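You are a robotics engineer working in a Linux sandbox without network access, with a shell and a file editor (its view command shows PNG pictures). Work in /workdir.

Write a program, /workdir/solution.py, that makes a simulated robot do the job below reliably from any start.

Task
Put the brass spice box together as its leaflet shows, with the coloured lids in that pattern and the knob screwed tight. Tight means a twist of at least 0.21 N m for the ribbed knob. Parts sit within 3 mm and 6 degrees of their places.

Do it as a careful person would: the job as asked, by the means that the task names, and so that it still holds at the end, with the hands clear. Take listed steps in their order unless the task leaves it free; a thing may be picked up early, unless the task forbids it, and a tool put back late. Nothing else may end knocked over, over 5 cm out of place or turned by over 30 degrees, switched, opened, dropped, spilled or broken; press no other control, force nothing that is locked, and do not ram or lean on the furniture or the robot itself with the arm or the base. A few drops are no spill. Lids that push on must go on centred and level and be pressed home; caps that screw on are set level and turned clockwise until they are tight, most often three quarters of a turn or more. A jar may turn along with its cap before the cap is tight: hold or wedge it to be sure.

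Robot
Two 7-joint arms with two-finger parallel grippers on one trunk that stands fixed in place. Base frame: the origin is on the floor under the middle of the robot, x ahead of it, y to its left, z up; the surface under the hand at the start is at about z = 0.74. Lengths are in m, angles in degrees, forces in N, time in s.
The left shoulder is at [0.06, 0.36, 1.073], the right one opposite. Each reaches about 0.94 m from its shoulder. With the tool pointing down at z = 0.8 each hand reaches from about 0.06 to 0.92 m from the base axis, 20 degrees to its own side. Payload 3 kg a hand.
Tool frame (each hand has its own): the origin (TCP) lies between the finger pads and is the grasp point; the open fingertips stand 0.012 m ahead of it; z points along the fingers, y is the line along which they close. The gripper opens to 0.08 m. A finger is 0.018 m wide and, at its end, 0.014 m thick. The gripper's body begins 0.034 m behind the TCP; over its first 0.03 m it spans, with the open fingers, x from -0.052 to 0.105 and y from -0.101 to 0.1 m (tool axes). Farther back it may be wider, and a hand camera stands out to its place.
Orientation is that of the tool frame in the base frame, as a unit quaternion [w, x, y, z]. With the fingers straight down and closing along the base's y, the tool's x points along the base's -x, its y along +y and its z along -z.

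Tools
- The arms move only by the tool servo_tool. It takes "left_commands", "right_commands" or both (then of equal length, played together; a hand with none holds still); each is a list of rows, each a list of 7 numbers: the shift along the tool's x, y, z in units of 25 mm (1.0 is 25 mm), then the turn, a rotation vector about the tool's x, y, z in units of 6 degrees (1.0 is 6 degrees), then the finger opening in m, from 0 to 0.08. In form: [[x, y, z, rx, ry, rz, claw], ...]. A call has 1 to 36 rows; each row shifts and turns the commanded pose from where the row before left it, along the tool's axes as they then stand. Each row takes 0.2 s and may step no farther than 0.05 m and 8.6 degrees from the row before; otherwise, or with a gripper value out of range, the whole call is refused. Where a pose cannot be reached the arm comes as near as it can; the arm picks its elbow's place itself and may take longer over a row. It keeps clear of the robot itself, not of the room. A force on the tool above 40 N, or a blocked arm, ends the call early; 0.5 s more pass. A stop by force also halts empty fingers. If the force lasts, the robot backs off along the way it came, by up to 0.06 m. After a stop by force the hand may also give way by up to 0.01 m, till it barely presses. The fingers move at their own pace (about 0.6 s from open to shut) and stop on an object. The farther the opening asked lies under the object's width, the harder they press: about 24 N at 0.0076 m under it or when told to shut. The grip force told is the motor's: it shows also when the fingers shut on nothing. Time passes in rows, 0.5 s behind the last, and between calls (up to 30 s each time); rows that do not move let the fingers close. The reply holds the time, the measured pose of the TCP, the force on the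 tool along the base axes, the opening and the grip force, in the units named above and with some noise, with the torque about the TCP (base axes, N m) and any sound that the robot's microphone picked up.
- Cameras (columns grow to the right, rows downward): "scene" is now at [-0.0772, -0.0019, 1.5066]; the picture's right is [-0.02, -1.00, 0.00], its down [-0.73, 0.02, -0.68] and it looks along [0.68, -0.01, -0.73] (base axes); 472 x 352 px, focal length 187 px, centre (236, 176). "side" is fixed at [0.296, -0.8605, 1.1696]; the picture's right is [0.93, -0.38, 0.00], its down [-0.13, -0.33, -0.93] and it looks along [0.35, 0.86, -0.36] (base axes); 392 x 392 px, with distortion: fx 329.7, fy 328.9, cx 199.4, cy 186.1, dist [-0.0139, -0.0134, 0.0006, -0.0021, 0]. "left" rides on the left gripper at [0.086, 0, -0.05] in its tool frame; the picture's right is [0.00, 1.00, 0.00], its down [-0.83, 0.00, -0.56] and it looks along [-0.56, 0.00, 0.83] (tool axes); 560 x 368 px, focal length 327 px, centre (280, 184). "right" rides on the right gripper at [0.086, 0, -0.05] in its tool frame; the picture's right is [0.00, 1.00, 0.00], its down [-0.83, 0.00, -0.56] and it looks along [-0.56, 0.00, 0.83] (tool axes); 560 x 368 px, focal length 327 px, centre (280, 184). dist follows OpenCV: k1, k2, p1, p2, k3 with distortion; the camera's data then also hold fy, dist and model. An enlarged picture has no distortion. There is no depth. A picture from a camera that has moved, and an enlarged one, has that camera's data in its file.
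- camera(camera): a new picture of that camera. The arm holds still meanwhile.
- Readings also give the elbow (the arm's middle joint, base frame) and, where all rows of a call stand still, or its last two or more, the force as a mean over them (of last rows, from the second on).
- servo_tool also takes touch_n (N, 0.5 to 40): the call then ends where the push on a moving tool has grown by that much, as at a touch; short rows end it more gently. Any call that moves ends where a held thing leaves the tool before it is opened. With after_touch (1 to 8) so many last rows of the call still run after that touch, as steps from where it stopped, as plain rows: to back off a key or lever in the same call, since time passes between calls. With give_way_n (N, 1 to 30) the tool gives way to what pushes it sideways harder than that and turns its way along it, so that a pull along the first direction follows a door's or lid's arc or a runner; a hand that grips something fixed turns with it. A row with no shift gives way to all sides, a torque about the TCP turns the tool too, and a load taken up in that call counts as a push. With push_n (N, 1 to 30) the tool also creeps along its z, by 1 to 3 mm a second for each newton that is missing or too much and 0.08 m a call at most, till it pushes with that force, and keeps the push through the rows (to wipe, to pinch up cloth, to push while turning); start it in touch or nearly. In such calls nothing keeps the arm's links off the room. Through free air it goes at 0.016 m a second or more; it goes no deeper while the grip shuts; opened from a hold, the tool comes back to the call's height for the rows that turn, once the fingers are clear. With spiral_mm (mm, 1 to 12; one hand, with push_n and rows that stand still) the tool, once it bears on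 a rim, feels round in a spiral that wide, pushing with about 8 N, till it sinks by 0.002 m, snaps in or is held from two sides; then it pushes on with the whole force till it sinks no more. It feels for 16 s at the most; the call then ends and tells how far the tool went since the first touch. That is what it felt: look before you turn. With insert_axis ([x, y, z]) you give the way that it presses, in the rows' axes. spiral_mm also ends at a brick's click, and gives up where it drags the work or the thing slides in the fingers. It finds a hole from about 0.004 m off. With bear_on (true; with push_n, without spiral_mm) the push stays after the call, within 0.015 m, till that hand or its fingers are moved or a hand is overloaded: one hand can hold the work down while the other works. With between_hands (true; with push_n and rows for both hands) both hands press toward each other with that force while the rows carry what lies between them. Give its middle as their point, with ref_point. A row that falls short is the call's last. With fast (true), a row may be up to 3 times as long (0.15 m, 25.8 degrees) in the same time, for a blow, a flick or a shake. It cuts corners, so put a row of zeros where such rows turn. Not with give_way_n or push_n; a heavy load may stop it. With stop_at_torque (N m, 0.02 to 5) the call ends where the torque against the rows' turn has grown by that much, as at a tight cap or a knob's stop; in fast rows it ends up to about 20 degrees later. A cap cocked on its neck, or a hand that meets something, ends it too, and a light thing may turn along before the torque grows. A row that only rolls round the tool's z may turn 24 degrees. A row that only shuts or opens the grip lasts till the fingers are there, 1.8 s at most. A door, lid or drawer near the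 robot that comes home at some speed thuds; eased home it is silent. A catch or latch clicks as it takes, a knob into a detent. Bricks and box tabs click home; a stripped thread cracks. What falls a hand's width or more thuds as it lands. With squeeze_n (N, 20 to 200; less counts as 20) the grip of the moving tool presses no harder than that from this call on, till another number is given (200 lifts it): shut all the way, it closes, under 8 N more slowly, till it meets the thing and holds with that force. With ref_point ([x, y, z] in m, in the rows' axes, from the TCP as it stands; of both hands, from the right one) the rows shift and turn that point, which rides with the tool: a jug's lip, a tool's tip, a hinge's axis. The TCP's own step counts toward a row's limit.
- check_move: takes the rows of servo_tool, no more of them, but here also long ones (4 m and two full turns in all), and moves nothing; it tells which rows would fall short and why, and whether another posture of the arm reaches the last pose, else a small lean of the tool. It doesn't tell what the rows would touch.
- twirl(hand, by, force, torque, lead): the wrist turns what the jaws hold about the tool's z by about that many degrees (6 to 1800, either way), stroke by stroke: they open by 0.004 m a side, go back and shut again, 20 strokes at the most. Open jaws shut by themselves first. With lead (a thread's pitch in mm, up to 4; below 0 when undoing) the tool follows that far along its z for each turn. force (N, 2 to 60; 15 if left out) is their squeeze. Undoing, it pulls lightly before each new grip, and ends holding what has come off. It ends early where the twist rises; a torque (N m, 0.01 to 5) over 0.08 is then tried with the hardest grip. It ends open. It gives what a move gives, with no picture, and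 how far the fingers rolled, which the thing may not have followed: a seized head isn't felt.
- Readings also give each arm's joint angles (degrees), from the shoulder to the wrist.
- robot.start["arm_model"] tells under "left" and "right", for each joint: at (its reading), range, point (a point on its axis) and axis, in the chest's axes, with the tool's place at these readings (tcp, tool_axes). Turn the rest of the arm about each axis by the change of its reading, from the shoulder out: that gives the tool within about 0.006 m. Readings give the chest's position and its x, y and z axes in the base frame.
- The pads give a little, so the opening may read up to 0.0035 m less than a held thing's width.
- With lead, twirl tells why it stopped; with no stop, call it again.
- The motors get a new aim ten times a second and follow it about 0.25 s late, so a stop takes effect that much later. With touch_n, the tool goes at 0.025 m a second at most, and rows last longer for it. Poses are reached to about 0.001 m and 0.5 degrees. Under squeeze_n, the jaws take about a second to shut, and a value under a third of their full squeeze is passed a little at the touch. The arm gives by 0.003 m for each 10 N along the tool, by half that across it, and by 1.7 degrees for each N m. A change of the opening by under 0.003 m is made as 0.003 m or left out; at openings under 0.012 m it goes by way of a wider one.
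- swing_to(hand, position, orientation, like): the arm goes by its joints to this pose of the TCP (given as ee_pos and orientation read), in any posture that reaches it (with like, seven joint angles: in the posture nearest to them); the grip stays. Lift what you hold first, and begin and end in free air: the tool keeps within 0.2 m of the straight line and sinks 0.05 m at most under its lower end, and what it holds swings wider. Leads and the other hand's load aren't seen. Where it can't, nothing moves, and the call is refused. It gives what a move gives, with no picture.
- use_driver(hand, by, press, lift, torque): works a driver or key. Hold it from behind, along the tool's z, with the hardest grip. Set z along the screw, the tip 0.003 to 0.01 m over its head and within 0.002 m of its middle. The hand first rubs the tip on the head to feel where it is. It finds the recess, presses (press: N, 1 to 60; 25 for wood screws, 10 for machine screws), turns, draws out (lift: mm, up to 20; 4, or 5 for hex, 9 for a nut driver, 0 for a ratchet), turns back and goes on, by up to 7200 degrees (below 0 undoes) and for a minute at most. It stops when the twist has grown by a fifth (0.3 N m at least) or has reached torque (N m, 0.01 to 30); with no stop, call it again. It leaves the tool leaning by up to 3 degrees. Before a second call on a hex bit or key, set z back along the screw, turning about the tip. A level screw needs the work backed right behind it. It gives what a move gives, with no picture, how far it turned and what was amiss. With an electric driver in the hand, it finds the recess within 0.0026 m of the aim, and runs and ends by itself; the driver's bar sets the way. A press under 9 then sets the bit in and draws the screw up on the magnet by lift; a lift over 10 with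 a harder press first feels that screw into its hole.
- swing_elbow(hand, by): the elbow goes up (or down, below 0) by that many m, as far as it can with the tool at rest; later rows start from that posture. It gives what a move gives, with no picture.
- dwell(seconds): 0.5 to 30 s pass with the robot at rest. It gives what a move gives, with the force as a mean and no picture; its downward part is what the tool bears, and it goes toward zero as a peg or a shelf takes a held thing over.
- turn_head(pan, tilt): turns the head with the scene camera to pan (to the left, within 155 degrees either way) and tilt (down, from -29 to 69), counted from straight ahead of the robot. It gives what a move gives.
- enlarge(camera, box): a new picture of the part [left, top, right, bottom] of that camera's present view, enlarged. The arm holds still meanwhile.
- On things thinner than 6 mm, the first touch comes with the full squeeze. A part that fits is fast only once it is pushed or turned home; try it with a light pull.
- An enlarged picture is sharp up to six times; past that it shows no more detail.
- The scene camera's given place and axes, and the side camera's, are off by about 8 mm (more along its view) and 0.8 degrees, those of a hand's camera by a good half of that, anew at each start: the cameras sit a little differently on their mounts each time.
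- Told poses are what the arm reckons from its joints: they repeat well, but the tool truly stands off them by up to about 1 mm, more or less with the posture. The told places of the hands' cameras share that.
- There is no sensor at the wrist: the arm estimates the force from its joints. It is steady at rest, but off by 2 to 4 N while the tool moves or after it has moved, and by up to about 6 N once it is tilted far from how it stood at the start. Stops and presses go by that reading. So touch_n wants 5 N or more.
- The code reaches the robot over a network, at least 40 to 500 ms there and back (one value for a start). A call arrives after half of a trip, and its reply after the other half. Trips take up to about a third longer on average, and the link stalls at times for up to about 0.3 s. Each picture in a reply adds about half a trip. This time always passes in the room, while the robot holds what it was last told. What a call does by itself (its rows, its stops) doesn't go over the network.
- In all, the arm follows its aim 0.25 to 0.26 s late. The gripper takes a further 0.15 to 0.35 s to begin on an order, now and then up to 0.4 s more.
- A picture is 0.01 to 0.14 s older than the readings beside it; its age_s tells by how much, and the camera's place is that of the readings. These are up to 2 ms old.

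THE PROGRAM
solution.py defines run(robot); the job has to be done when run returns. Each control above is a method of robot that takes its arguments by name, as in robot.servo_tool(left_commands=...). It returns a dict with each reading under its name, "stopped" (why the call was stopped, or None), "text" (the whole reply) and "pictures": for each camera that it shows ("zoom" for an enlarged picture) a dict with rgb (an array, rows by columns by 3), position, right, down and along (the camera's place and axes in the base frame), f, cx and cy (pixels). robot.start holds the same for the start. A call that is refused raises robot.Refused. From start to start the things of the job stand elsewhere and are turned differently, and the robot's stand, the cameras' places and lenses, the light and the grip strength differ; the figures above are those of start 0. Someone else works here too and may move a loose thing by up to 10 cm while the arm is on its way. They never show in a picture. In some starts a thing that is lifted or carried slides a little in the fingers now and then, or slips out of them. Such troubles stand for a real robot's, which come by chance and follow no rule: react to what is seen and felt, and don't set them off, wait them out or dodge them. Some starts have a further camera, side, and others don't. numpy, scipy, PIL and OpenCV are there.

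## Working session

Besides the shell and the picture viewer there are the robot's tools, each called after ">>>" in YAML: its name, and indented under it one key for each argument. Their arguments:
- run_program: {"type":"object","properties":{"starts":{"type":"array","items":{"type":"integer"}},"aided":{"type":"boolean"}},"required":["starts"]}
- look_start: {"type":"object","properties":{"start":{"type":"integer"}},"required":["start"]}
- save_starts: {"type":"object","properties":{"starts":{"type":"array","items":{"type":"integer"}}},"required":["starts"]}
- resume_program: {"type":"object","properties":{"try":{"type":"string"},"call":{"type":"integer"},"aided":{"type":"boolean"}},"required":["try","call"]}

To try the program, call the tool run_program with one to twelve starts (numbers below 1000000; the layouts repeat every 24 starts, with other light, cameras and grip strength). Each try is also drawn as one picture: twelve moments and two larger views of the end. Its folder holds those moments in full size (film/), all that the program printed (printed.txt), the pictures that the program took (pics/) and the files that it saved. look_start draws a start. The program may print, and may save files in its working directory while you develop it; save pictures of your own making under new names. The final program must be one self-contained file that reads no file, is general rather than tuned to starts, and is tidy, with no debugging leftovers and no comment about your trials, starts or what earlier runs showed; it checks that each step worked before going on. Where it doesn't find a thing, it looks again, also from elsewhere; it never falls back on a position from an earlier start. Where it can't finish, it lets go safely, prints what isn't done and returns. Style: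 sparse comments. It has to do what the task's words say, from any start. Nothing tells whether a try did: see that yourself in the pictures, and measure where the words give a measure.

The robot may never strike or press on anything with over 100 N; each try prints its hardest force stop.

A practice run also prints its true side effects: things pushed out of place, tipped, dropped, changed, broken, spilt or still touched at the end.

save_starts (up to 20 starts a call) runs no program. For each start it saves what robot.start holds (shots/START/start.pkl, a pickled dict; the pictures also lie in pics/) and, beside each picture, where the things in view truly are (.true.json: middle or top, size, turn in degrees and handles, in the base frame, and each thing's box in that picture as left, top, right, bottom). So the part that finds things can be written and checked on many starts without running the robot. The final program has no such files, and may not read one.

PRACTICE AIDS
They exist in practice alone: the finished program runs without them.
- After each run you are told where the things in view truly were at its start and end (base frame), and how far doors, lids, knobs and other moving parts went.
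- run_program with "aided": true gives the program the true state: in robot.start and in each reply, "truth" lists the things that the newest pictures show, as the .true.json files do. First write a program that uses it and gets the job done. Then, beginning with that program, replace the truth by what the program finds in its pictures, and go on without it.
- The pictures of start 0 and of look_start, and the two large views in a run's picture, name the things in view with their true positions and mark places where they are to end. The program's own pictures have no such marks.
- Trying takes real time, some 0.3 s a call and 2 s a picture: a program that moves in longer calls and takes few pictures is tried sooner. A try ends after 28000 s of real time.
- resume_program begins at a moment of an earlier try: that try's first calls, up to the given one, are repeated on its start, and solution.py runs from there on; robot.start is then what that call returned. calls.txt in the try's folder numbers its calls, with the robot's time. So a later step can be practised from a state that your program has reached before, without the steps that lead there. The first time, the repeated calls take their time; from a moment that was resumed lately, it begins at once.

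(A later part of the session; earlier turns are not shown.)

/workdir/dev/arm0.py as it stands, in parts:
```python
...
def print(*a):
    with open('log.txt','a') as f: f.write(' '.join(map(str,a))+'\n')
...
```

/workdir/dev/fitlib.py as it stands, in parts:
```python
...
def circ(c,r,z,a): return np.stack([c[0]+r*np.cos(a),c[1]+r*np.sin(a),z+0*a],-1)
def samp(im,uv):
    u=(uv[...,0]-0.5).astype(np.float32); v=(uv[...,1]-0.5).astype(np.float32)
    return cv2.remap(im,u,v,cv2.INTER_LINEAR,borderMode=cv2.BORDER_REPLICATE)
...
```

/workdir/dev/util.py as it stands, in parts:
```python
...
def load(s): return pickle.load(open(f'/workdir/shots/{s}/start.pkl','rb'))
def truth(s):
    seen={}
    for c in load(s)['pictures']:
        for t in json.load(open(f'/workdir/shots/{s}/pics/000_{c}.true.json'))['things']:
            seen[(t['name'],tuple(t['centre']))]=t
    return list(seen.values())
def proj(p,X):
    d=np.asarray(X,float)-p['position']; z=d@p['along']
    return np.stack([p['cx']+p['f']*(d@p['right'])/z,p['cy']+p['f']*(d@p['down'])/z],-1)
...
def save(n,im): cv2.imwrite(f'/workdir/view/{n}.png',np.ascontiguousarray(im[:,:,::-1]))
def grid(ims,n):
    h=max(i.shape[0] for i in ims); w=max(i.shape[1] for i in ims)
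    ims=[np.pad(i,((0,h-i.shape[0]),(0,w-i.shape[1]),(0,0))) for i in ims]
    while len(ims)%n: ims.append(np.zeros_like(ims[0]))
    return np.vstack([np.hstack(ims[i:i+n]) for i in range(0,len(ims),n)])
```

>>> run_program:
  starts: [0]
  aided: true

```text
start 0: the program ran to its end; ended at 53 s after 30 calls; force stops 0; side effects: none; picture: runs/006_start0/film.png
truly, at the start (base frame, m): round spice tin middle [0.485, -0.001, 0.755], turned 14.0 degrees; spice cup middle [0.741, 0.031, 0.757], turned -170.0 degrees; spice cup middle [0.546, -0.264, 0.757], turned 83.0 degrees; spice cup middle [0.611, -0.266, 0.757], turned 71.0 degrees; spice cup middle [0.602, -0.175, 0.757], turned 74.0 degrees; spice cup middle [0.637, -0.343, 0.757], turned 154.0 degrees; spice cup middle [0.376, -0.217, 0.757], turned 130.0 degrees; spice cup middle [0.815, -0.278, 0.757], turned 46.0 degrees; white cup lid middle [0.653, 0.027, 0.75], turned 79.0 degrees; red cup lid middle [0.396, -0.301, 0.75], turned -120.0 degrees; green cup lid middle [0.759, -0.072, 0.75], turned 61.0 degrees; blue cup lid middle [0.717, -0.259, 0.75], turned 178.0 degrees; red cup lid middle [0.942, -0.275, 0.75], turned -29.0 degrees; green cup lid middle [0.765, -0.349, 0.75], turned -14.0 degrees; blue cup lid middle [0.676, -0.058, 0.75], turned -164.0 degrees; glazed cover middle [0.598, 0.251, 0.773], turned -89.0 degrees
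truly, at the end (base frame, m): round spice tin middle [0.485, -0.001, 0.755], turned 14.0 degrees; spice cup middle [0.741, 0.031, 0.757], turned -170.0 degrees; spice cup middle [0.546, -0.264, 0.757], turned 83.0 degrees; spice cup middle [0.611, -0.266, 0.757], turned 71.0 degrees; spice cup middle [0.602, -0.175, 0.757], turned 74.0 degrees; spice cup middle [0.637, -0.343, 0.757], turned 154.0 degrees; spice cup middle [0.376, -0.217, 0.757], turned 130.0 degrees; spice cup middle [0.815, -0.278, 0.757], turned 46.0 degrees; white cup lid middle [0.653, 0.027, 0.75], turned 79.0 degrees; red cup lid middle [0.396, -0.301, 0.75], turned -120.0 degrees; green cup lid middle [0.759, -0.072, 0.75], turned 61.0 degrees; blue cup lid middle [0.717, -0.259, 0.75], turned 178.0 degrees; red cup lid middle [0.942, -0.275, 0.75], turned -29.0 degrees; green cup lid middle [0.765, -0.349, 0.75], turned -14.0 degrees; blue cup lid middle [0.676, -0.058, 0.75], turned -164.0 degrees; glazed cover middle [0.598, 0.251, 0.773], turned -89.0 degrees
```

```bash
cd /workdir; cat runs/006_start0/log.txt
```

```text
move left [0.4, 0.45, 1.05, 0.0, 0.0, 0.0] err [-0.3  0.3 -0.3] [ 0.    0.11 -0.11] F [-0.5, -2.9, -1.6] -0.23 op 0.0802 0.2 None t 2.4 [1.0, -35.3, -15.2, 154.5, -10.0, 60.2, -6.6]
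move right [0.45, -0.22, 1.06, 0.0, -25.0, 0.0] err [-0.1 -0.2  0.4] [ 0.23 -0.07 -0.17] F [0.8, -0.5, 2.8] -0.12 op 0.0802 0.1 None t 4.0 [8.4, -7.5, 7.8, 126.2, 7.6, 85.5, 13.5]
move right [0.68, -0.22, 1.1, 0.0, -5.0, 0.0] err [-0.5 -0.4 -0.1] [-0.11 -0.27 -0.11] F [-5.2, 1.2, 1.3] -0.03 op 0.0802 0.1 None t 6.4 [7.2, 17.8, 6.1, 89.5, -0.7, 77.9, 13.3]
move right [0.4592, 0.0296, 0.93, -49.812, 0.0, 0.0] err [-0.6 -0.5  0.2] [-0.09 -0.1   0.05] F [-2.6, 0.7, 0.7] -0.22 op 0.0802 0.1 None t 9.5 [30.5, 12.8, 14.0, 125.0, -4.4, 42.7, 97.3]
move right [0.485, -0.001, 0.86, 40.188, 0.0, 0.0] err [-0.3 -0.   0.3] [ 0.16 -0.11 -0.04] F [-1.4, 1.9, 0.5] -0.18 op 0.0802 0.1 None t 13.1 [16.8, 22.0, 22.9, 125.7, -14.7, 34.9, 10.0]
move right [0.5108, -0.0316, 0.93, 130.188, 0.0, 0.0] err [-0.2 -0.2 -0.2] [ 0.27  0.1  -0.05] F [0.1, 0.5, 2.0] -0.08 op 0.0802 0.0 None t 16.6 [-3.3, 16.2, 40.0, 124.7, -15.2, 43.7, -83.8]
move right [0.485, -0.001, 0.86, 220.188, 0.0, 0.0] err [-0.3 -0.4  0.2] [ 0.05  0.04 -0.11] F [-0.8, 0.6, 2.0] -0.09 op 0.0802 0.1 None t 20.3 [-9.8, 31.4, 49.7, 124.0, -37.6, 40.9, -154.6]
move right [0.637, -0.343, 0.84, 21.6876, 0.0, 0.0] err [ 0.  -0.1  0.3] [-0.26 -0.02  0.11] F [-0.6, 0.4, 2.8] 0.01 op 0.0802 0.1 None t 26.4 [-6.4, 25.6, 7.8, 121.4, -6.0, 33.4, -15.7]
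move right [0.717, -0.259, 0.84, 128.7396, 0.0, 0.0] err [-0.7  0.2  0. ] [ 0.33 -0.2  -0.16] F [-2.2, -0.6, 2.1] -0.15 op 0.0802 0.0 None t 30.4 [-15.0, 41.0, 26.8, 99.4, -24.7, 45.8, -105.4]
move right [0.4, -0.45, 1.05, 0.0, 0.0, 0.0] err [ 0.7 -1.1  1.2] [0.11 0.11 0.34] F [-3.2, 0.2, 1.9] -0.17 op 0.0802 0.0 None t 34.7 [-33.3, -35.7, 17.4, 154.2, 11.9, 60.7, -24.9]
move left [0.45, 0.22, 1.06, 0.0, -25.0, 0.0] err [ 0.3 -0.4 -0.3] [-0.23  0.04  0.05] F [-0.9, -1.7, 1.8] -0.08 op 0.0802 0.1 None t 37.0 [15.0, -7.4, 1.4, 126.3, 7.0, 85.1, 14.1]
move left [0.68, 0.22, 1.1, 0.0, -5.0, 0.0] err [-0.3 -0.3 -0.4] [-0.23  0.07  0.01] F [-0.4, -1.8, -0.2] -0.12 op 0.0802 0.0 None t 39.3 [12.6, 17.5, -0.2, 89.9, 1.1, 77.4, 12.0]
move left [0.5901, 0.2118, 0.93, 78.5468, 0.0, 0.0] err [-0.2 -0.2  0. ] [ 0.01 -0.02 -0.16] F [-0.4, -0.8, 0.2] -0.05 op 0.0802 0.0 None t 42.4 [21.3, 11.5, -5.8, 126.4, 2.0, 42.2, 92.8]
move left [0.598, 0.251, 0.86, -11.4532, 0.0, 0.0] err [0.  0.1 0.2] [-0.14 -0.24 -0.09] F [-1.4, -0.6, 0.5] -0.28 op 0.0802 0.0 None t 45.9 [6.6, 19.4, 4.7, 127.5, -2.7, 33.5, 1.7]
move left [0.6059, 0.2902, 0.93, -101.4532, 0.0, 0.0] err [-0.1 -0.  -0.2] [ 0.01  0.16 -0.02] F [-1.1, -0.5, -0.3] -0.21 op 0.0802 0.0 None t 49.4 [-9.3, 11.9, 16.7, 126.5, -5.1, 42.0, -90.6]
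move left [0.598, 0.251, 0.86, -191.4532, 0.0, 0.0] err [-0.3 -0.5 -0.1] [-0.25 -0.14 -0.22] F [-1.3, -1.1, 2.3] -0.18 op 0.0802 0.0 None t 52.9 [-15.0, 21.6, 25.8, 127.1, -16.0, 34.4, -169.2]
```

>>> run_program:
  starts: [4,6,7,9,10,11,14,16,19,20,21]
  aided: true

```text
start 4: the program ran to its end; ended at 53 s after 30 calls; force stops 0; side effects: none; picture: runs/007_start4/film.png
truly, at the start (base frame, m): round spice tin middle [0.657, 0.05, 0.755], turned -90.0 degrees; spice cup middle [0.661, -0.136, 0.757], turned -4.0 degrees; spice cup middle [0.591, -0.228, 0.757], turned -59.0 degrees; spice cup middle [0.587, -0.307, 0.757], turned 38.0 degrees; spice cup middle [0.454, -0.203, 0.757], turned -120.0 degrees; spice cup middle [0.591, -0.131, 0.757], turned 113.0 degrees; spice cup middle [0.518, -0.304, 0.757], turned 5.0 degrees; spice cup middle [0.733, -0.137, 0.757], turned -21.0 degrees; white cup lid middle [0.799, -0.046, 0.75], turned 114.0 degrees; red cup lid middle [0.476, -0.05, 0.75], turned -163.0 degrees; green cup lid middle [0.662, -0.288, 0.75], turned 9.0 degrees; blue cup lid middle [0.801, 0.07, 0.75], turned -62.0 degrees; red cup lid middle [0.878, -0.24, 0.75], turned 53.0 degrees; green cup lid middle [0.734, -0.31, 0.75], turned 20.0 degrees; blue cup lid middle [0.751, -0.237, 0.75], turned 32.0 degrees; glazed cover middle [0.622, 0.28, 0.773], turned -79.0 degrees
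truly, at the end (base frame, m): round spice tin middle [0.657, 0.05, 0.755], turned -90.0 degrees; spice cup middle [0.661, -0.136, 0.757], turned -4.0 degrees; spice cup middle [0.591, -0.228, 0.757], turned -59.0 degrees; spice cup middle [0.587, -0.307, 0.757], turned 38.0 degrees; spice cup middle [0.454, -0.203, 0.757], turned -120.0 degrees; spice cup middle [0.591, -0.131, 0.757], turned 113.0 degrees; spice cup middle [0.518, -0.304, 0.757], turned 5.0 degrees; spice cup middle [0.733, -0.137, 0.757], turned -21.0 degrees; white cup lid middle [0.799, -0.046, 0.75], turned 114.0 degrees; red cup lid middle [0.476, -0.05, 0.75], turned -163.0 degrees; green cup lid middle [0.662, -0.288, 0.75], turned 9.0 degrees; blue cup lid middle [0.801, 0.07, 0.75], turned -62.0 degrees; red cup lid middle [0.878, -0.24, 0.75], turned 53.0 degrees; green cup lid middle [0.734, -0.31, 0.75], turned 20.0 degrees; blue cup lid middle [0.751, -0.237, 0.75], turned 32.0 degrees; glazed cover middle [0.622, 0.28, 0.773], turned -79.0 degrees

start 6: the program ran to its end; ended at 49 s after 30 calls; force stops 0; side effects: none; picture: runs/007_start6/film.png
truly, at the start (base frame, m): round spice tin middle [0.448, 0.015, 0.755], turned -85.0 degrees; spice cup middle [0.563, -0.149, 0.757], turned -11.0 degrees; spice cup middle [0.6, -0.069, 0.757], turned 101.0 degrees; spice cup middle [0.924, -0.261, 0.757], turned 53.0 degrees; spice cup middle [0.417, -0.297, 0.757], turned -141.0 degrees; spice cup middle [0.603, -0.253, 0.757], turned 95.0 degrees; spice cup middle [0.524, -0.328, 0.757], turned 118.0 degrees; spice cup middle [0.693, -0.051, 0.757], turned 78.0 degrees; white cup lid middle [0.646, 0.037, 0.75], turned 173.0 degrees; red cup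 lid middle [0.729, -0.146, 0.75], turned 79.0 degrees; green cup lid middle [0.668, -0.336, 0.75], turned -103.0 degrees; blue cup lid middle [0.764, 0.113, 0.75], turned 24.0 degrees; red cup lid middle [0.843, -0.356, 0.75], turned 172.0 degrees; green cup lid middle [0.496, -0.136, 0.75], turned 70.0 degrees; blue cup lid middle [0.506, -0.242, 0.75], turned 39.0 degrees; glazed cover middle [0.616, 0.242, 0.773], turned -89.0 degrees
truly, at the end (base frame, m): round spice tin middle [0.448, 0.015, 0.755], turned -85.0 degrees; spice cup middle [0.563, -0.149, 0.757], turned -11.0 degrees; spice cup middle [0.6, -0.069, 0.757], turned 101.0 degrees; spice cup middle [0.924, -0.261, 0.757], turned 53.0 degrees; spice cup middle [0.417, -0.297, 0.757], turned -141.0 degrees; spice cup middle [0.603, -0.253, 0.757], turned 95.0 degrees; spice cup middle [0.524, -0.328, 0.757], turned 118.0 degrees; spice cup middle [0.693, -0.051, 0.757], turned 78.0 degrees; white cup lid middle [0.646, 0.037, 0.75], turned 173.0 degrees; red cup lid middle [0.729, -0.146, 0.75], turned 79.0 degrees; green cup lid middle [0.668, -0.336, 0.75], turned -103.0 degrees; blue cup lid middle [0.764, 0.113, 0.75], turned 24.0 degrees; red cup lid middle [0.843, -0.356, 0.75], turned 172.0 degrees; green cup lid middle [0.496, -0.136, 0.75], turned 70.0 degrees; blue cup lid middle [0.506, -0.242, 0.75], turned 39.0 degrees; glazed cover middle [0.616, 0.242, 0.773], turned -89.0 degrees

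start 7: the program ran to its end; ended at 59 s after 30 calls; force stops 0; side effects: none; picture: runs/007_start7/film.png
truly, at the start (base frame, m): round spice tin middle [0.607, 0.0, 0.755], turned -90.0 degrees; spice cup middle [0.596, -0.155, 0.757], turned -42.0 degrees; spice cup middle [0.564, -0.27, 0.757], turned 176.0 degrees; spice cup middle [0.641, -0.373, 0.757], turned -6.0 degrees; spice cup middle [0.912, -0.291, 0.757], turned 102.0 degrees; spice cup middle [0.821, -0.36, 0.757], turned -72.0 degrees; spice cup middle [0.448, 0.012, 0.757], turned 21.0 degrees; spice cup middle [0.75, 0.092, 0.757], turned -48.0 degrees; white cup lid middle [0.744, -0.085, 0.75], turned 92.0 degrees; red cup lid middle [0.435, -0.208, 0.75], turned 178.0 degrees; green cup lid middle [0.842, -0.263, 0.75], turned -23.0 degrees; blue cup lid middle [0.744, 0.01, 0.75], turned -10.0 degrees; red cup lid middle [0.75, -0.301, 0.75], turned 102.0 degrees; green cup lid middle [0.642, -0.234, 0.75], turned 153.0 degrees; blue cup lid middle [0.767, -0.213, 0.75], turned 75.0 degrees; glazed cover middle [0.549, 0.23, 0.773], turned -84.0 degrees
truly, at the end (base frame, m): round spice tin middle [0.607, 0.0, 0.755], turned -90.0 degrees; spice cup middle [0.596, -0.155, 0.757], turned -42.0 degrees; spice cup middle [0.564, -0.27, 0.757], turned 176.0 degrees; spice cup middle [0.641, -0.373, 0.757], turned -6.0 degrees; spice cup middle [0.912, -0.291, 0.757], turned 102.0 degrees; spice cup middle [0.821, -0.36, 0.757], turned -72.0 degrees; spice cup middle [0.448, 0.012, 0.757], turned 21.0 degrees; spice cup middle [0.75, 0.092, 0.757], turned -48.0 degrees; white cup lid middle [0.744, -0.085, 0.75], turned 92.0 degrees; red cup lid middle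 [0.435, -0.208, 0.75], turned 178.0 degrees; green cup lid middle [0.842, -0.263, 0.75], turned -23.0 degrees; blue cup lid middle [0.744, 0.01, 0.75], turned -10.0 degrees; red cup lid middle [0.75, -0.301, 0.75], turned 102.0 degrees; green cup lid middle [0.642, -0.234, 0.75], turned 153.0 degrees; blue cup lid middle [0.767, -0.213, 0.75], turned 75.0 degrees; glazed cover middle [0.549, 0.23, 0.773], turned -84.0 degrees

start 9: the program ran to its end; ended at 55 s after 30 calls; force stops 0; side effects: none; picture: runs/007_start9/film.png
truly, at the start (base frame, m): round spice tin middle [0.615, 0.17, 0.755], turned -88.0 degrees; spice cup middle [0.542, -0.056, 0.757], turned -74.0 degrees; spice cup middle [0.396, 0.136, 0.757], turned 0.0 degrees; spice cup middle [0.68, -0.018, 0.757], turned 103.0 degrees; spice cup middle [0.577, 0.016, 0.757], turned -161.0 degrees; spice cup middle [0.448, -0.146, 0.757], turned -59.0 degrees; spice cup middle [0.613, -0.157, 0.757], turned 169.0 degrees; spice cup middle [0.838, -0.077, 0.757], turned -69.0 degrees; white cup lid middle [0.754, 0.074, 0.75], turned 89.0 degrees; red cup lid middle [0.676, -0.086, 0.75], turned 81.0 degrees; green cup lid middle [0.764, -0.081, 0.75], turned 114.0 degrees; blue cup lid middle [0.473, 0.247, 0.75], turned 166.0 degrees; red cup lid middle [0.753, -0.172, 0.75], turned -107.0 degrees; green cup lid middle [0.683, -0.204, 0.75], turned 99.0 degrees; blue cup lid middle [0.473, 0.095, 0.75], turned -11.0 degrees; glazed cover middle [0.568, 0.387, 0.773], turned -89.0 degrees
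truly, at the end (base frame, m): round spice tin middle [0.615, 0.17, 0.755], turned -88.0 degrees; spice cup middle [0.542, -0.056, 0.757], turned -74.0 degrees; spice cup middle [0.396, 0.136, 0.757], turned 0.0 degrees; spice cup middle [0.68, -0.018, 0.757], turned 103.0 degrees; spice cup middle [0.577, 0.016, 0.757], turned -161.0 degrees; spice cup middle [0.448, -0.146, 0.757], turned -59.0 degrees; spice cup middle [0.613, -0.157, 0.757], turned 169.0 degrees; spice cup middle [0.838, -0.077, 0.757], turned -69.0 degrees; white cup lid middle [0.754, 0.074, 0.75], turned 89.0 degrees; red cup lid middle [0.676, -0.086, 0.75], turned 81.0 degrees; green cup lid middle [0.764, -0.081, 0.75], turned 114.0 degrees; blue cup lid middle [0.473, 0.247, 0.75], turned 166.0 degrees; red cup lid middle [0.753, -0.172, 0.75], turned -107.0 degrees; green cup lid middle [0.683, -0.204, 0.75], turned 99.0 degrees; blue cup lid middle [0.473, 0.095, 0.75], turned -11.0 degrees; glazed cover middle [0.542, 0.401, 0.773], turned -90.0 degrees

start 10: the program ran to its end; ended at 59 s after 30 calls; force stops 0; side effects: none; picture: runs/007_start10/film.png
truly, at the start (base frame, m): round spice tin middle [0.474, -0.005, 0.755], turned 117.0 degrees; spice cup middle [0.661, 0.037, 0.757], turned 21.0 degrees; spice cup middle [0.505, -0.183, 0.757], turned -13.0 degrees; spice cup middle [0.532, -0.276, 0.757], turned 96.0 degrees; spice cup middle [0.665, -0.118, 0.757], turned -123.0 degrees; spice cup middle [0.427, -0.228, 0.757], turned 111.0 degrees; spice cup middle [0.616, -0.291, 0.757], turned 175.0 degrees; spice cup middle [0.692, -0.036, 0.757], turned 34.0 degrees; white cup lid middle [0.749, -0.311, 0.75], turned 146.0 degrees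; red cup lid middle [0.591, -0.196, 0.75], turned 73.0 degrees; green cup lid middle [0.756, -0.194, 0.75], turned 168.0 degrees; blue cup lid middle [0.736, 0.136, 0.75], turned 138.0 degrees; red cup lid middle [0.735, 0.048, 0.75], turned 133.0 degrees; green cup lid middle [0.929, -0.253, 0.75], turned -39.0 degrees; blue cup lid middle [0.845, -0.254, 0.75], turned 164.0 degrees; glazed cover middle [0.501, 0.291, 0.773], turned -88.0 degrees
truly, at the end (base frame, m): round spice tin middle [0.474, -0.005, 0.755], turned 117.0 degrees; spice cup middle [0.661, 0.037, 0.757], turned 21.0 degrees; spice cup middle [0.505, -0.183, 0.757], turned -13.0 degrees; spice cup middle [0.532, -0.276, 0.757], turned 96.0 degrees; spice cup middle [0.665, -0.118, 0.757], turned -123.0 degrees; spice cup middle [0.427, -0.228, 0.757], turned 111.0 degrees; spice cup middle [0.616, -0.291, 0.757], turned 175.0 degrees; spice cup middle [0.692, -0.036, 0.757], turned 34.0 degrees; white cup lid middle [0.749, -0.311, 0.75], turned 146.0 degrees; red cup lid middle [0.591, -0.196, 0.75], turned 73.0 degrees; green cup lid middle [0.756, -0.194, 0.75], turned 168.0 degrees; blue cup lid middle [0.736, 0.136, 0.75], turned 138.0 degrees; red cup lid middle [0.735, 0.048, 0.75], turned 133.0 degrees; green cup lid middle [0.929, -0.253, 0.75], turned -39.0 degrees; blue cup lid middle [0.845, -0.254, 0.75], turned 164.0 degrees; glazed cover middle [0.453, 0.246, 0.773], turned -86.0 degrees

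start 11: the program ran to its end; ended at 49 s after 30 calls; force stops 0; side effects: none; picture: runs/007_start11/film.png
truly, at the start (base frame, m): round spice tin middle [0.489, 0.071, 0.755], turned -44.0 degrees; spice cup middle [0.863, -0.201, 0.757], turned 72.0 degrees; spice cup middle [0.505, -0.113, 0.757], turned -39.0 degrees; spice cup middle [0.425, -0.268, 0.757], turned -4.0 degrees; spice cup middle [0.733, -0.133, 0.757], turned -77.0 degrees; spice cup middle [0.589, -0.113, 0.757], turned -55.0 degrees; spice cup middle [0.603, -0.242, 0.757], turned 57.0 degrees; spice cup middle [0.661, -0.117, 0.757], turned -156.0 degrees; white cup lid middle [0.717, 0.2, 0.75], turned -43.0 degrees; red cup lid middle [0.771, -0.205, 0.75], turned -91.0 degrees; green cup lid middle [0.35, -0.141, 0.75], turned -110.0 degrees; blue cup lid middle [0.739, 0.122, 0.75], turned 124.0 degrees; red cup lid middle [0.877, -0.267, 0.75], turned 170.0 degrees; green cup lid middle [0.71, -0.241, 0.75], turned 99.0 degrees; blue cup lid middle [0.706, 0.04, 0.75], turned 44.0 degrees; glazed cover middle [0.54, 0.33, 0.773], turned -85.0 degrees
truly, at the end (base frame, m): round spice tin middle [0.489, 0.071, 0.755], turned -44.0 degrees; spice cup middle [0.863, -0.201, 0.757], turned 72.0 degrees; spice cup middle [0.505, -0.113, 0.757], turned -39.0 degrees; spice cup middle [0.425, -0.268, 0.757], turned -4.0 degrees; spice cup middle [0.733, -0.133, 0.757], turned -77.0 degrees; spice cup middle [0.589, -0.113, 0.757], turned -55.0 degrees; spice cup middle [0.603, -0.242, 0.757], turned 57.0 degrees; spice cup middle [0.661, -0.117, 0.757], turned -156.0 degrees; white cup lid middle [0.717, 0.2, 0.75], turned -43.0 degrees; red cup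 lid middle [0.771, -0.205, 0.75], turned -91.0 degrees; green cup lid middle [0.35, -0.141, 0.75], turned -110.0 degrees; blue cup lid middle [0.739, 0.122, 0.75], turned 124.0 degrees; red cup lid middle [0.877, -0.267, 0.75], turned 170.0 degrees; green cup lid middle [0.71, -0.241, 0.75], turned 99.0 degrees; blue cup lid middle [0.706, 0.04, 0.75], turned 44.0 degrees; glazed cover middle [0.54, 0.33, 0.773], turned -85.0 degrees

start 14: the program ran to its end; ended at 48 s after 30 calls; force stops 0; side effects: none; picture: runs/007_start14/film.png
truly, at the start (base frame, m): round spice tin middle [0.607, 0.021, 0.755], turned -95.0 degrees; spice cup middle [0.591, -0.128, 0.757], turned 74.0 degrees; spice cup middle [0.44, 0.053, 0.757], turned 119.0 degrees; spice cup middle [0.392, -0.183, 0.757], turned 58.0 degrees; spice cup middle [0.528, -0.2, 0.757], turned 163.0 degrees; spice cup middle [0.317, -0.271, 0.757], turned 99.0 degrees; spice cup middle [0.729, -0.36, 0.757], turned 119.0 degrees; spice cup middle [0.639, -0.297, 0.757], turned 33.0 degrees; white cup lid middle [0.764, -0.063, 0.75], turned 92.0 degrees; red cup lid middle [0.726, -0.275, 0.75], turned 80.0 degrees; green cup lid middle [0.868, -0.336, 0.75], turned 109.0 degrees; blue cup lid middle [0.754, 0.077, 0.75], turned -14.0 degrees; red cup lid middle [0.907, -0.234, 0.75], turned 81.0 degrees; green cup lid middle [0.741, -0.203, 0.75], turned -149.0 degrees; blue cup lid middle [0.511, -0.13, 0.75], turned -150.0 degrees; glazed cover middle [0.615, 0.245, 0.773], turned -87.0 degrees
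truly, at the end (base frame, m): round spice tin middle [0.607, 0.021, 0.755], turned -95.0 degrees; spice cup middle [0.591, -0.128, 0.757], turned 74.0 degrees; spice cup middle [0.44, 0.053, 0.757], turned 119.0 degrees; spice cup middle [0.392, -0.183, 0.757], turned 58.0 degrees; spice cup middle [0.528, -0.2, 0.757], turned 163.0 degrees; spice cup middle [0.317, -0.271, 0.757], turned 99.0 degrees; spice cup middle [0.729, -0.36, 0.757], turned 119.0 degrees; spice cup middle [0.639, -0.297, 0.757], turned 33.0 degrees; white cup lid middle [0.764, -0.063, 0.75], turned 92.0 degrees; red cup lid middle [0.726, -0.275, 0.75], turned 80.0 degrees; green cup lid middle [0.868, -0.336, 0.75], turned 109.0 degrees; blue cup lid middle [0.754, 0.077, 0.75], turned -14.0 degrees; red cup lid middle [0.907, -0.234, 0.75], turned 81.0 degrees; green cup lid middle [0.741, -0.203, 0.75], turned -149.0 degrees; blue cup lid middle [0.511, -0.13, 0.75], turned -150.0 degrees; glazed cover middle [0.615, 0.245, 0.773], turned -87.0 degrees

start 16: the program ran to its end; ended at 55 s after 30 calls; force stops 0; side effects: none; picture: runs/007_start16/film.png
truly, at the start (base frame, m): round spice tin middle [0.607, 0.1, 0.755], turned -90.0 degrees; spice cup middle [0.564, -0.099, 0.757], turned 92.0 degrees; spice cup middle [0.416, 0.061, 0.757], turned 55.0 degrees; spice cup middle [0.468, -0.042, 0.757], turned -147.0 degrees; spice cup middle [0.551, -0.185, 0.757], turned 24.0 degrees; spice cup middle [0.476, -0.193, 0.757], turned 105.0 degrees; spice cup middle [0.781, -0.232, 0.757], turned -20.0 degrees; spice cup middle [0.643, -0.138, 0.757], turned -148.0 degrees; white cup lid middle [0.761, 0.195, 0.75], turned 66.0 degrees; red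 cup lid middle [0.336, -0.044, 0.75], turned -74.0 degrees; green cup lid middle [0.898, -0.172, 0.75], turned -104.0 degrees; blue cup lid middle [0.796, 0.362, 0.75], turned 101.0 degrees; red cup lid middle [0.674, -0.242, 0.75], turned 115.0 degrees; green cup lid middle [0.695, -0.067, 0.75], turned -97.0 degrees; blue cup lid middle [0.547, -0.265, 0.75], turned 45.0 degrees; glazed cover middle [0.585, 0.316, 0.773], turned -86.0 degrees
truly, at the end (base frame, m): round spice tin middle [0.607, 0.1, 0.755], turned -90.0 degrees; spice cup middle [0.564, -0.099, 0.757], turned 92.0 degrees; spice cup middle [0.416, 0.061, 0.757], turned 55.0 degrees; spice cup middle [0.468, -0.042, 0.757], turned -147.0 degrees; spice cup middle [0.551, -0.185, 0.757], turned 24.0 degrees; spice cup middle [0.476, -0.193, 0.757], turned 105.0 degrees; spice cup middle [0.781, -0.232, 0.757], turned -20.0 degrees; spice cup middle [0.643, -0.138, 0.757], turned -148.0 degrees; white cup lid middle [0.761, 0.195, 0.75], turned 66.0 degrees; red cup lid middle [0.336, -0.044, 0.75], turned -74.0 degrees; green cup lid middle [0.898, -0.172, 0.75], turned -104.0 degrees; blue cup lid middle [0.796, 0.362, 0.75], turned 101.0 degrees; red cup lid middle [0.674, -0.242, 0.75], turned 115.0 degrees; green cup lid middle [0.695, -0.067, 0.75], turned -97.0 degrees; blue cup lid middle [0.547, -0.265, 0.75], turned 45.0 degrees; glazed cover middle [0.648, 0.322, 0.773], turned -86.0 degrees

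start 19: the program ran to its end; ended at 49 s after 30 calls; force stops 0; side effects: none; picture: runs/007_start19/film.png
truly, at the start (base frame, m): round spice tin middle [0.535, 0.06, 0.755], turned 89.0 degrees; spice cup middle [0.503, -0.132, 0.757], turned 83.0 degrees; spice cup middle [0.669, -0.101, 0.757], turned 98.0 degrees; spice cup middle [0.469, -0.237, 0.757], turned 19.0 degrees; spice cup middle [0.935, -0.271, 0.757], turned 1.0 degrees; spice cup middle [0.369, -0.283, 0.757], turned -155.0 degrees; spice cup middle [0.585, -0.098, 0.757], turned 34.0 degrees; spice cup middle [0.692, 0.106, 0.757], turned -144.0 degrees; white cup lid middle [0.692, 0.003, 0.75], turned 120.0 degrees; red cup lid middle [0.735, -0.084, 0.75], turned 161.0 degrees; green cup lid middle [0.785, -0.25, 0.75], turned 137.0 degrees; blue cup lid middle [0.76, 0.056, 0.75], turned -89.0 degrees; red cup lid middle [0.682, -0.186, 0.75], turned 33.0 degrees; green cup lid middle [0.692, -0.279, 0.75], turned -173.0 degrees; blue cup lid middle [0.568, -0.273, 0.75], turned -71.0 degrees; glazed cover middle [0.544, 0.286, 0.773], turned -96.0 degrees
truly, at the end (base frame, m): round spice tin middle [0.535, 0.06, 0.755], turned 89.0 degrees; spice cup middle [0.503, -0.132, 0.757], turned 83.0 degrees; spice cup middle [0.669, -0.101, 0.757], turned 98.0 degrees; spice cup middle [0.469, -0.237, 0.757], turned 19.0 degrees; spice cup middle [0.935, -0.271, 0.757], turned 1.0 degrees; spice cup middle [0.369, -0.283, 0.757], turned -155.0 degrees; spice cup middle [0.585, -0.098, 0.757], turned 34.0 degrees; spice cup middle [0.692, 0.106, 0.757], turned -144.0 degrees; white cup lid middle [0.692, 0.003, 0.75], turned 120.0 degrees; red cup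 lid middle [0.735, -0.084, 0.75], turned 161.0 degrees; green cup lid middle [0.785, -0.25, 0.75], turned 137.0 degrees; blue cup lid middle [0.76, 0.056, 0.75], turned -89.0 degrees; red cup lid middle [0.682, -0.186, 0.75], turned 33.0 degrees; green cup lid middle [0.692, -0.279, 0.75], turned -173.0 degrees; blue cup lid middle [0.568, -0.273, 0.75], turned -71.0 degrees; glazed cover middle [0.544, 0.286, 0.773], turned -96.0 degrees

start 20: the program ran to its end; ended at 48 s after 30 calls; force stops 0; side effects: none; picture: runs/007_start20/film.png
truly, at the start (base frame, m): round spice tin middle [0.59, 0.003, 0.755], turned -92.0 degrees; spice cup middle [0.415, -0.046, 0.757], turned 162.0 degrees; spice cup middle [0.417, -0.27, 0.757], turned -43.0 degrees; spice cup middle [0.402, -0.366, 0.757], turned 138.0 degrees; spice cup middle [0.412, -0.147, 0.757], turned 51.0 degrees; spice cup middle [0.848, -0.353, 0.757], turned 171.0 degrees; spice cup middle [0.927, -0.226, 0.757], turned 95.0 degrees; spice cup middle [0.484, -0.33, 0.757], turned -89.0 degrees; white cup lid middle [0.654, -0.158, 0.75], turned 27.0 degrees; red cup lid middle [0.717, -0.239, 0.75], turned -130.0 degrees; green cup lid middle [0.692, -0.347, 0.75], turned 112.0 degrees; blue cup lid middle [0.779, -0.066, 0.75], turned 113.0 degrees; red cup lid middle [0.859, -0.289, 0.75], turned 76.0 degrees; green cup lid middle [0.565, -0.236, 0.75], turned 140.0 degrees; blue cup lid middle [0.769, -0.168, 0.75], turned -18.0 degrees; glazed cover middle [0.646, 0.242, 0.773], turned -87.0 degrees
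truly, at the end (base frame, m): round spice tin middle [0.59, 0.003, 0.755], turned -92.0 degrees; spice cup middle [0.415, -0.046, 0.757], turned 162.0 degrees; spice cup middle [0.417, -0.27, 0.757], turned -43.0 degrees; spice cup middle [0.402, -0.366, 0.757], turned 138.0 degrees; spice cup middle [0.412, -0.147, 0.757], turned 51.0 degrees; spice cup middle [0.848, -0.353, 0.757], turned 171.0 degrees; spice cup middle [0.927, -0.226, 0.757], turned 95.0 degrees; spice cup middle [0.484, -0.33, 0.757], turned -89.0 degrees; white cup lid middle [0.654, -0.158, 0.75], turned 27.0 degrees; red cup lid middle [0.717, -0.239, 0.75], turned -130.0 degrees; green cup lid middle [0.692, -0.347, 0.75], turned 112.0 degrees; blue cup lid middle [0.779, -0.066, 0.75], turned 113.0 degrees; red cup lid middle [0.859, -0.289, 0.75], turned 76.0 degrees; green cup lid middle [0.565, -0.236, 0.75], turned 140.0 degrees; blue cup lid middle [0.769, -0.168, 0.75], turned -18.0 degrees; glazed cover middle [0.646, 0.242, 0.773], turned -87.0 degrees

start 21: the program ran to its end; ended at 58 s after 30 calls; force stops 0; side effects: none; picture: runs/007_start21/film.png
truly, at the start (base frame, m): round spice tin middle [0.511, -0.108, 0.755], turned -178.0 degrees; spice cup middle [0.431, -0.257, 0.757], turned 96.0 degrees; spice cup middle [0.466, -0.389, 0.757], turned -23.0 degrees; spice cup middle [0.691, -0.41, 0.757], turned 60.0 degrees; spice cup middle [0.542, -0.32, 0.757], turned -66.0 degrees; spice cup middle [0.734, -0.296, 0.757], turned -160.0 degrees; spice cup middle [0.594, -0.423, 0.757], turned 94.0 degrees; spice cup middle [0.576, -0.249, 0.757], turned 168.0 degrees; white cup lid middle [0.677, 0.114, 0.75], turned -141.0 degrees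; red cup lid middle [0.854, -0.321, 0.75], turned 135.0 degrees; green cup lid middle [0.9, -0.399, 0.75], turned -178.0 degrees; blue cup lid middle [0.782, -0.135, 0.75], turned -176.0 degrees; red cup lid middle [0.763, -0.395, 0.75], turned 70.0 degrees; green cup lid middle [0.682, -0.147, 0.75], turned -107.0 degrees; blue cup lid middle [0.654, -0.244, 0.75], turned 68.0 degrees; glazed cover middle [0.525, 0.128, 0.773], turned -93.0 degrees
truly, at the end (base frame, m): round spice tin middle [0.511, -0.108, 0.755], turned -178.0 degrees; spice cup middle [0.431, -0.257, 0.757], turned 96.0 degrees; spice cup middle [0.466, -0.389, 0.757], turned -23.0 degrees; spice cup middle [0.691, -0.41, 0.757], turned 60.0 degrees; spice cup middle [0.542, -0.32, 0.757], turned -66.0 degrees; spice cup middle [0.734, -0.296, 0.757], turned -160.0 degrees; spice cup middle [0.594, -0.423, 0.757], turned 94.0 degrees; spice cup middle [0.576, -0.249, 0.757], turned 168.0 degrees; white cup lid middle [0.677, 0.114, 0.75], turned -141.0 degrees; red cup lid middle [0.854, -0.321, 0.75], turned 135.0 degrees; green cup lid middle [0.9, -0.399, 0.75], turned -178.0 degrees; blue cup lid middle [0.782, -0.135, 0.75], turned -176.0 degrees; red cup lid middle [0.763, -0.395, 0.75], turned 70.0 degrees; green cup lid middle [0.682, -0.147, 0.75], turned -107.0 degrees; blue cup lid middle [0.654, -0.244, 0.75], turned 68.0 degrees; glazed cover middle [0.525, 0.128, 0.773], turned -93.0 degrees
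```

```bash
cd /workdir; grep -h -B1 '!!' runs/007*/log.txt | cut -c1-330 | head -20
```

```text
(no output)
```

```bash
cd /workdir/dev; cat >> util.py <<'E'
import glob
SETS={int(d.split('start')[-1]):d for d in sorted(glob.glob('/workdir/runs/00[67]_start*'))}
def pic(s,n): return pickle.load(open(f'{SETS[s]}/{n}.pkl','rb'))
E
python3 - <<'E'
from fitlib import *
save('a',grid([cv2.resize(pic(s,n)['rgb'][::-1,::-1],None,fx=0.8,fy=0.8,interpolation=cv2.INTER_AREA) for s in (9,11,16,20) for n in ('left_s1','right_s1','right_s0','right_c1')],4))
a=np.linspace(0,6.28,40)[None]
def lc(v): v=np.log(np.maximum(v,1)); return np.round([v[0]-v[1],v[2]-v[1],v.max()],2)
for s in range(0,24,2):
    st=load(s); T=truth(s); p=st['pictures']['right']; im=p['rgb'].astype(np.float32)
    v=im.reshape(-1,3); l=np.log(v+1); ch=np.c_[l[:,0]-l[:,1],l[:,2]-l[:,1]]
    out={}
    for t in T:
        c=t['centre']; u=proj(p,c)
        if not(20<u[0]<540 and 20<u[1]<270): continue
        if 'lid' in t['name']: out[t['name'][0]]=lc(np.median(samp(im,proj(p,circ(c,0.014,0.749,a)))[0],0))
        if t['name']=='spice cup':
            out['cup']=lc(np.median(samp(im,proj(p,circ(c,0.02,0.774,a)))[0],0))
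    tin=T[0]['centre']
    out['mat']=lc(np.median(samp(im,proj(p,circ([0.66,tin[1]-0.18],0.04,0.74,a)))[0],0))
    out['wood']=lc(np.median(samp(im,proj(p,circ([p['position'][0]+0.06,p['position'][1]],0.01,0.74,a)))[0],0))
    out['fin']=lc(np.median(im[350:366,60:75].reshape(-1,3),0))
    print(s,' '.join(f'{k}{v.tolist()}' for k,v in sorted(out.items())))
E
```

```text
0 b[-0.25, 0.47999998927116394, 4.760000228881836] cup[0.36000001430511475, -0.5899999737739563, 4.440000057220459] fin[0.10000000149011612, -0.11999999731779099, 4.840000152587891] g[-0.44999998807907104, -0.550000011920929, 4.510000228881836] mat[0.1899999976158142, -0.20000000298023224, 4.579999923706055] w[0.14000000059604645, -0.17000000178813934, 5.170000076293945] wood[0.30000001192092896, -0.2800000011920929, 4.429999828338623]
2 b[-0.3799999952316284, 0.6000000238418579, 4.960000038146973] cup[0.33000001311302185, -0.4699999988079071, 4.659999847412109] fin[0.09000000357627869, -0.15000000596046448, 4.650000095367432] g[-0.8100000023841858, -0.6600000262260437, 4.559999942779541] mat[0.12999999523162842, -0.20000000298023224, 4.71999979019165] r[1.2699999809265137, -0.3199999928474426, 5.199999809265137] wood[0.23000000417232513, -0.1899999976158142, 4.769999980926514]
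4 b[-0.3400000035762787, 0.5400000214576721, 4.869999885559082] cup[0.15000000596046448, -0.4699999988079071, 4.829999923706055] fin[0.019999999552965164, -0.029999999329447746, 5.199999809265137] g[-0.8100000023841858, -0.6200000047683716, 4.78000020980835] mat[0.17000000178813934, -0.18000000715255737, 4.690000057220459] r[1.090000033378601, -0.28999999165534973, 5.199999809265137] w[0.05000000074505806, -0.10000000149011612, 5.409999847412109] wood[0.3100000023841858, -0.25999999046325684, 4.650000095367432]
6 b[-0.27000001072883606, 0.6399999856948853, 5.059999942779541] cup[0.33000001311302185, -0.8199999928474426, 4.639999866485596] fin[0.05999999865889549, -0.05000000074505806, 5.260000228881836] g[-0.7200000286102295, -0.5299999713897705, 4.929999828338623] mat[0.10999999940395355, -0.11999999731779099, 4.869999885559082] r[1.0499999523162842, -0.20999999344348907, 5.150000095367432] w[0.20999999344348907, -0.1599999964237213, 5.050000190734863] wood[0.25, -0.20999999344348907, 4.769999980926514]
8 b[-0.019999999552965164, 0.20999999344348907, 4.78000020980835] cup[0.2800000011920929, -0.7099999785423279, 4.559999942779541] fin[0.0, -0.009999999776482582, 5.090000152587891] g[-0.7300000190734863, -0.5799999833106995, 4.849999904632568] mat[0.05999999865889549, -0.15000000596046448, 4.610000133514404] r[1.0399999618530273, -0.27000001072883606, 4.909999847412109] wood[0.25999999046325684, -0.7900000214576721, 5.159999847412109]
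10 b[-0.3799999952316284, 0.5899999737739563, 4.820000171661377] cup[0.23999999463558197, -0.5099999904632568, 5.269999980926514] fin[0.10000000149011612, -0.09000000357627869, 4.71999979019165] g[-0.8500000238418579, -0.6200000047683716, 4.760000228881836] mat[0.14000000059604645, -0.1599999964237213, 4.699999809265137] r[1.2100000381469727, -0.25, 5.110000133514404] w[0.10999999940395355, -0.12999999523162842, 5.360000133514404] wood[0.14000000059604645, -0.1599999964237213, 4.650000095367432]
12 b[-0.23999999463558197, 0.5299999713897705, 4.820000171661377] cup[0.5099999904632568, -0.7799999713897705, 4.739999771118164] fin[0.11999999731779099, -0.12999999523162842, 4.71999979019165] g[-0.8500000238418579, -0.7099999785423279, 4.71999979019165] mat[0.1599999964237213, -0.1899999976158142, 4.760000228881836] r[1.3200000524520874, -0.3199999928474426, 5.170000076293945] w[0.09000000357627869, -0.15000000596046448, 5.510000228881836] wood[0.30000001192092896, -0.2800000011920929, 4.800000190734863]
14 b[-0.2800000011920929, 0.5600000023841858, 4.920000076293945] cup[0.2199999988079071, -0.25999999046325684, 4.659999847412109] fin[0.05000000074505806, -0.07999999821186066, 5.079999923706055] mat[0.07000000029802322, -0.12999999523162842, 4.829999923706055] r[1.0199999809265137, -0.1899999976158142, 5.090000152587891] wood[0.2199999988079071, -0.25999999046325684, 4.730000019073486]
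16 b[-0.30000001192092896, 0.6000000238418579, 4.940000057220459] cup[0.1899999976158142, -0.23000000417232513, 4.980000019073486] fin[0.07000000029802322, -0.03999999910593033, 5.159999847412109] g[-0.7300000190734863, -0.5600000023841858, 4.949999809265137] mat[0.09000000357627869, -0.20999999344348907, 4.920000076293945] r[1.149999976158142, -0.2199999988079071, 5.269999980926514] w[0.05000000074505806, -0.10000000149011612, 5.539999961853027] wood[0.27000001072883606, -0.2199999988079071, 4.929999828338623]
18 cup[0.09000000357627869, -0.1899999976158142, 4.539999961853027] fin[0.009999999776482582, -0.05999999865889549, 5.110000133514404] g[-0.5299999713897705, -0.4399999976158142, 4.510000228881836] mat[0.14000000059604645, -0.15000000596046448, 4.570000171661377] r[0.8700000047683716, -0.1899999976158142, 4.869999885559082] w[0.07000000029802322, -0.17000000178813934, 5.150000095367432] wood[0.18000000715255737, -0.2199999988079071, 4.75]
20 b[-0.3499999940395355, 0.5299999713897705, 4.889999866485596] cup[0.3199999928474426, -0.5400000214576721, 4.710000038146973] fin[0.07999999821186066, -0.09000000357627869, 4.690000057220459] g[-0.9800000190734863, -0.6100000143051147, 4.900000095367432] mat[0.12999999523162842, -0.1599999964237213, 4.889999866485596] r[1.2100000381469727, -0.23999999463558197, 5.179999828338623] w[0.05999999865889549, -0.10000000149011612, 5.420000076293945] wood[0.27000001072883606, -0.23999999463558197, 4.820000171661377]
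22 b[0.03999999910593033, 0.2199999988079071, 4.920000076293945] cup[0.2800000011920929, -0.1899999976158142, 4.739999771118164] fin[0.009999999776482582, 0.009999999776482582, 5.110000133514404] g[-0.6299999952316284, -0.4099999964237213, 4.75] mat[0.12999999523162842, -0.09000000357627869, 4.940000057220459] r[0.9700000286102295, -0.1599999964237213, 5.070000171661377] wood[0.11999999731779099, -0.12999999523162842, 4.789999961853027]
```

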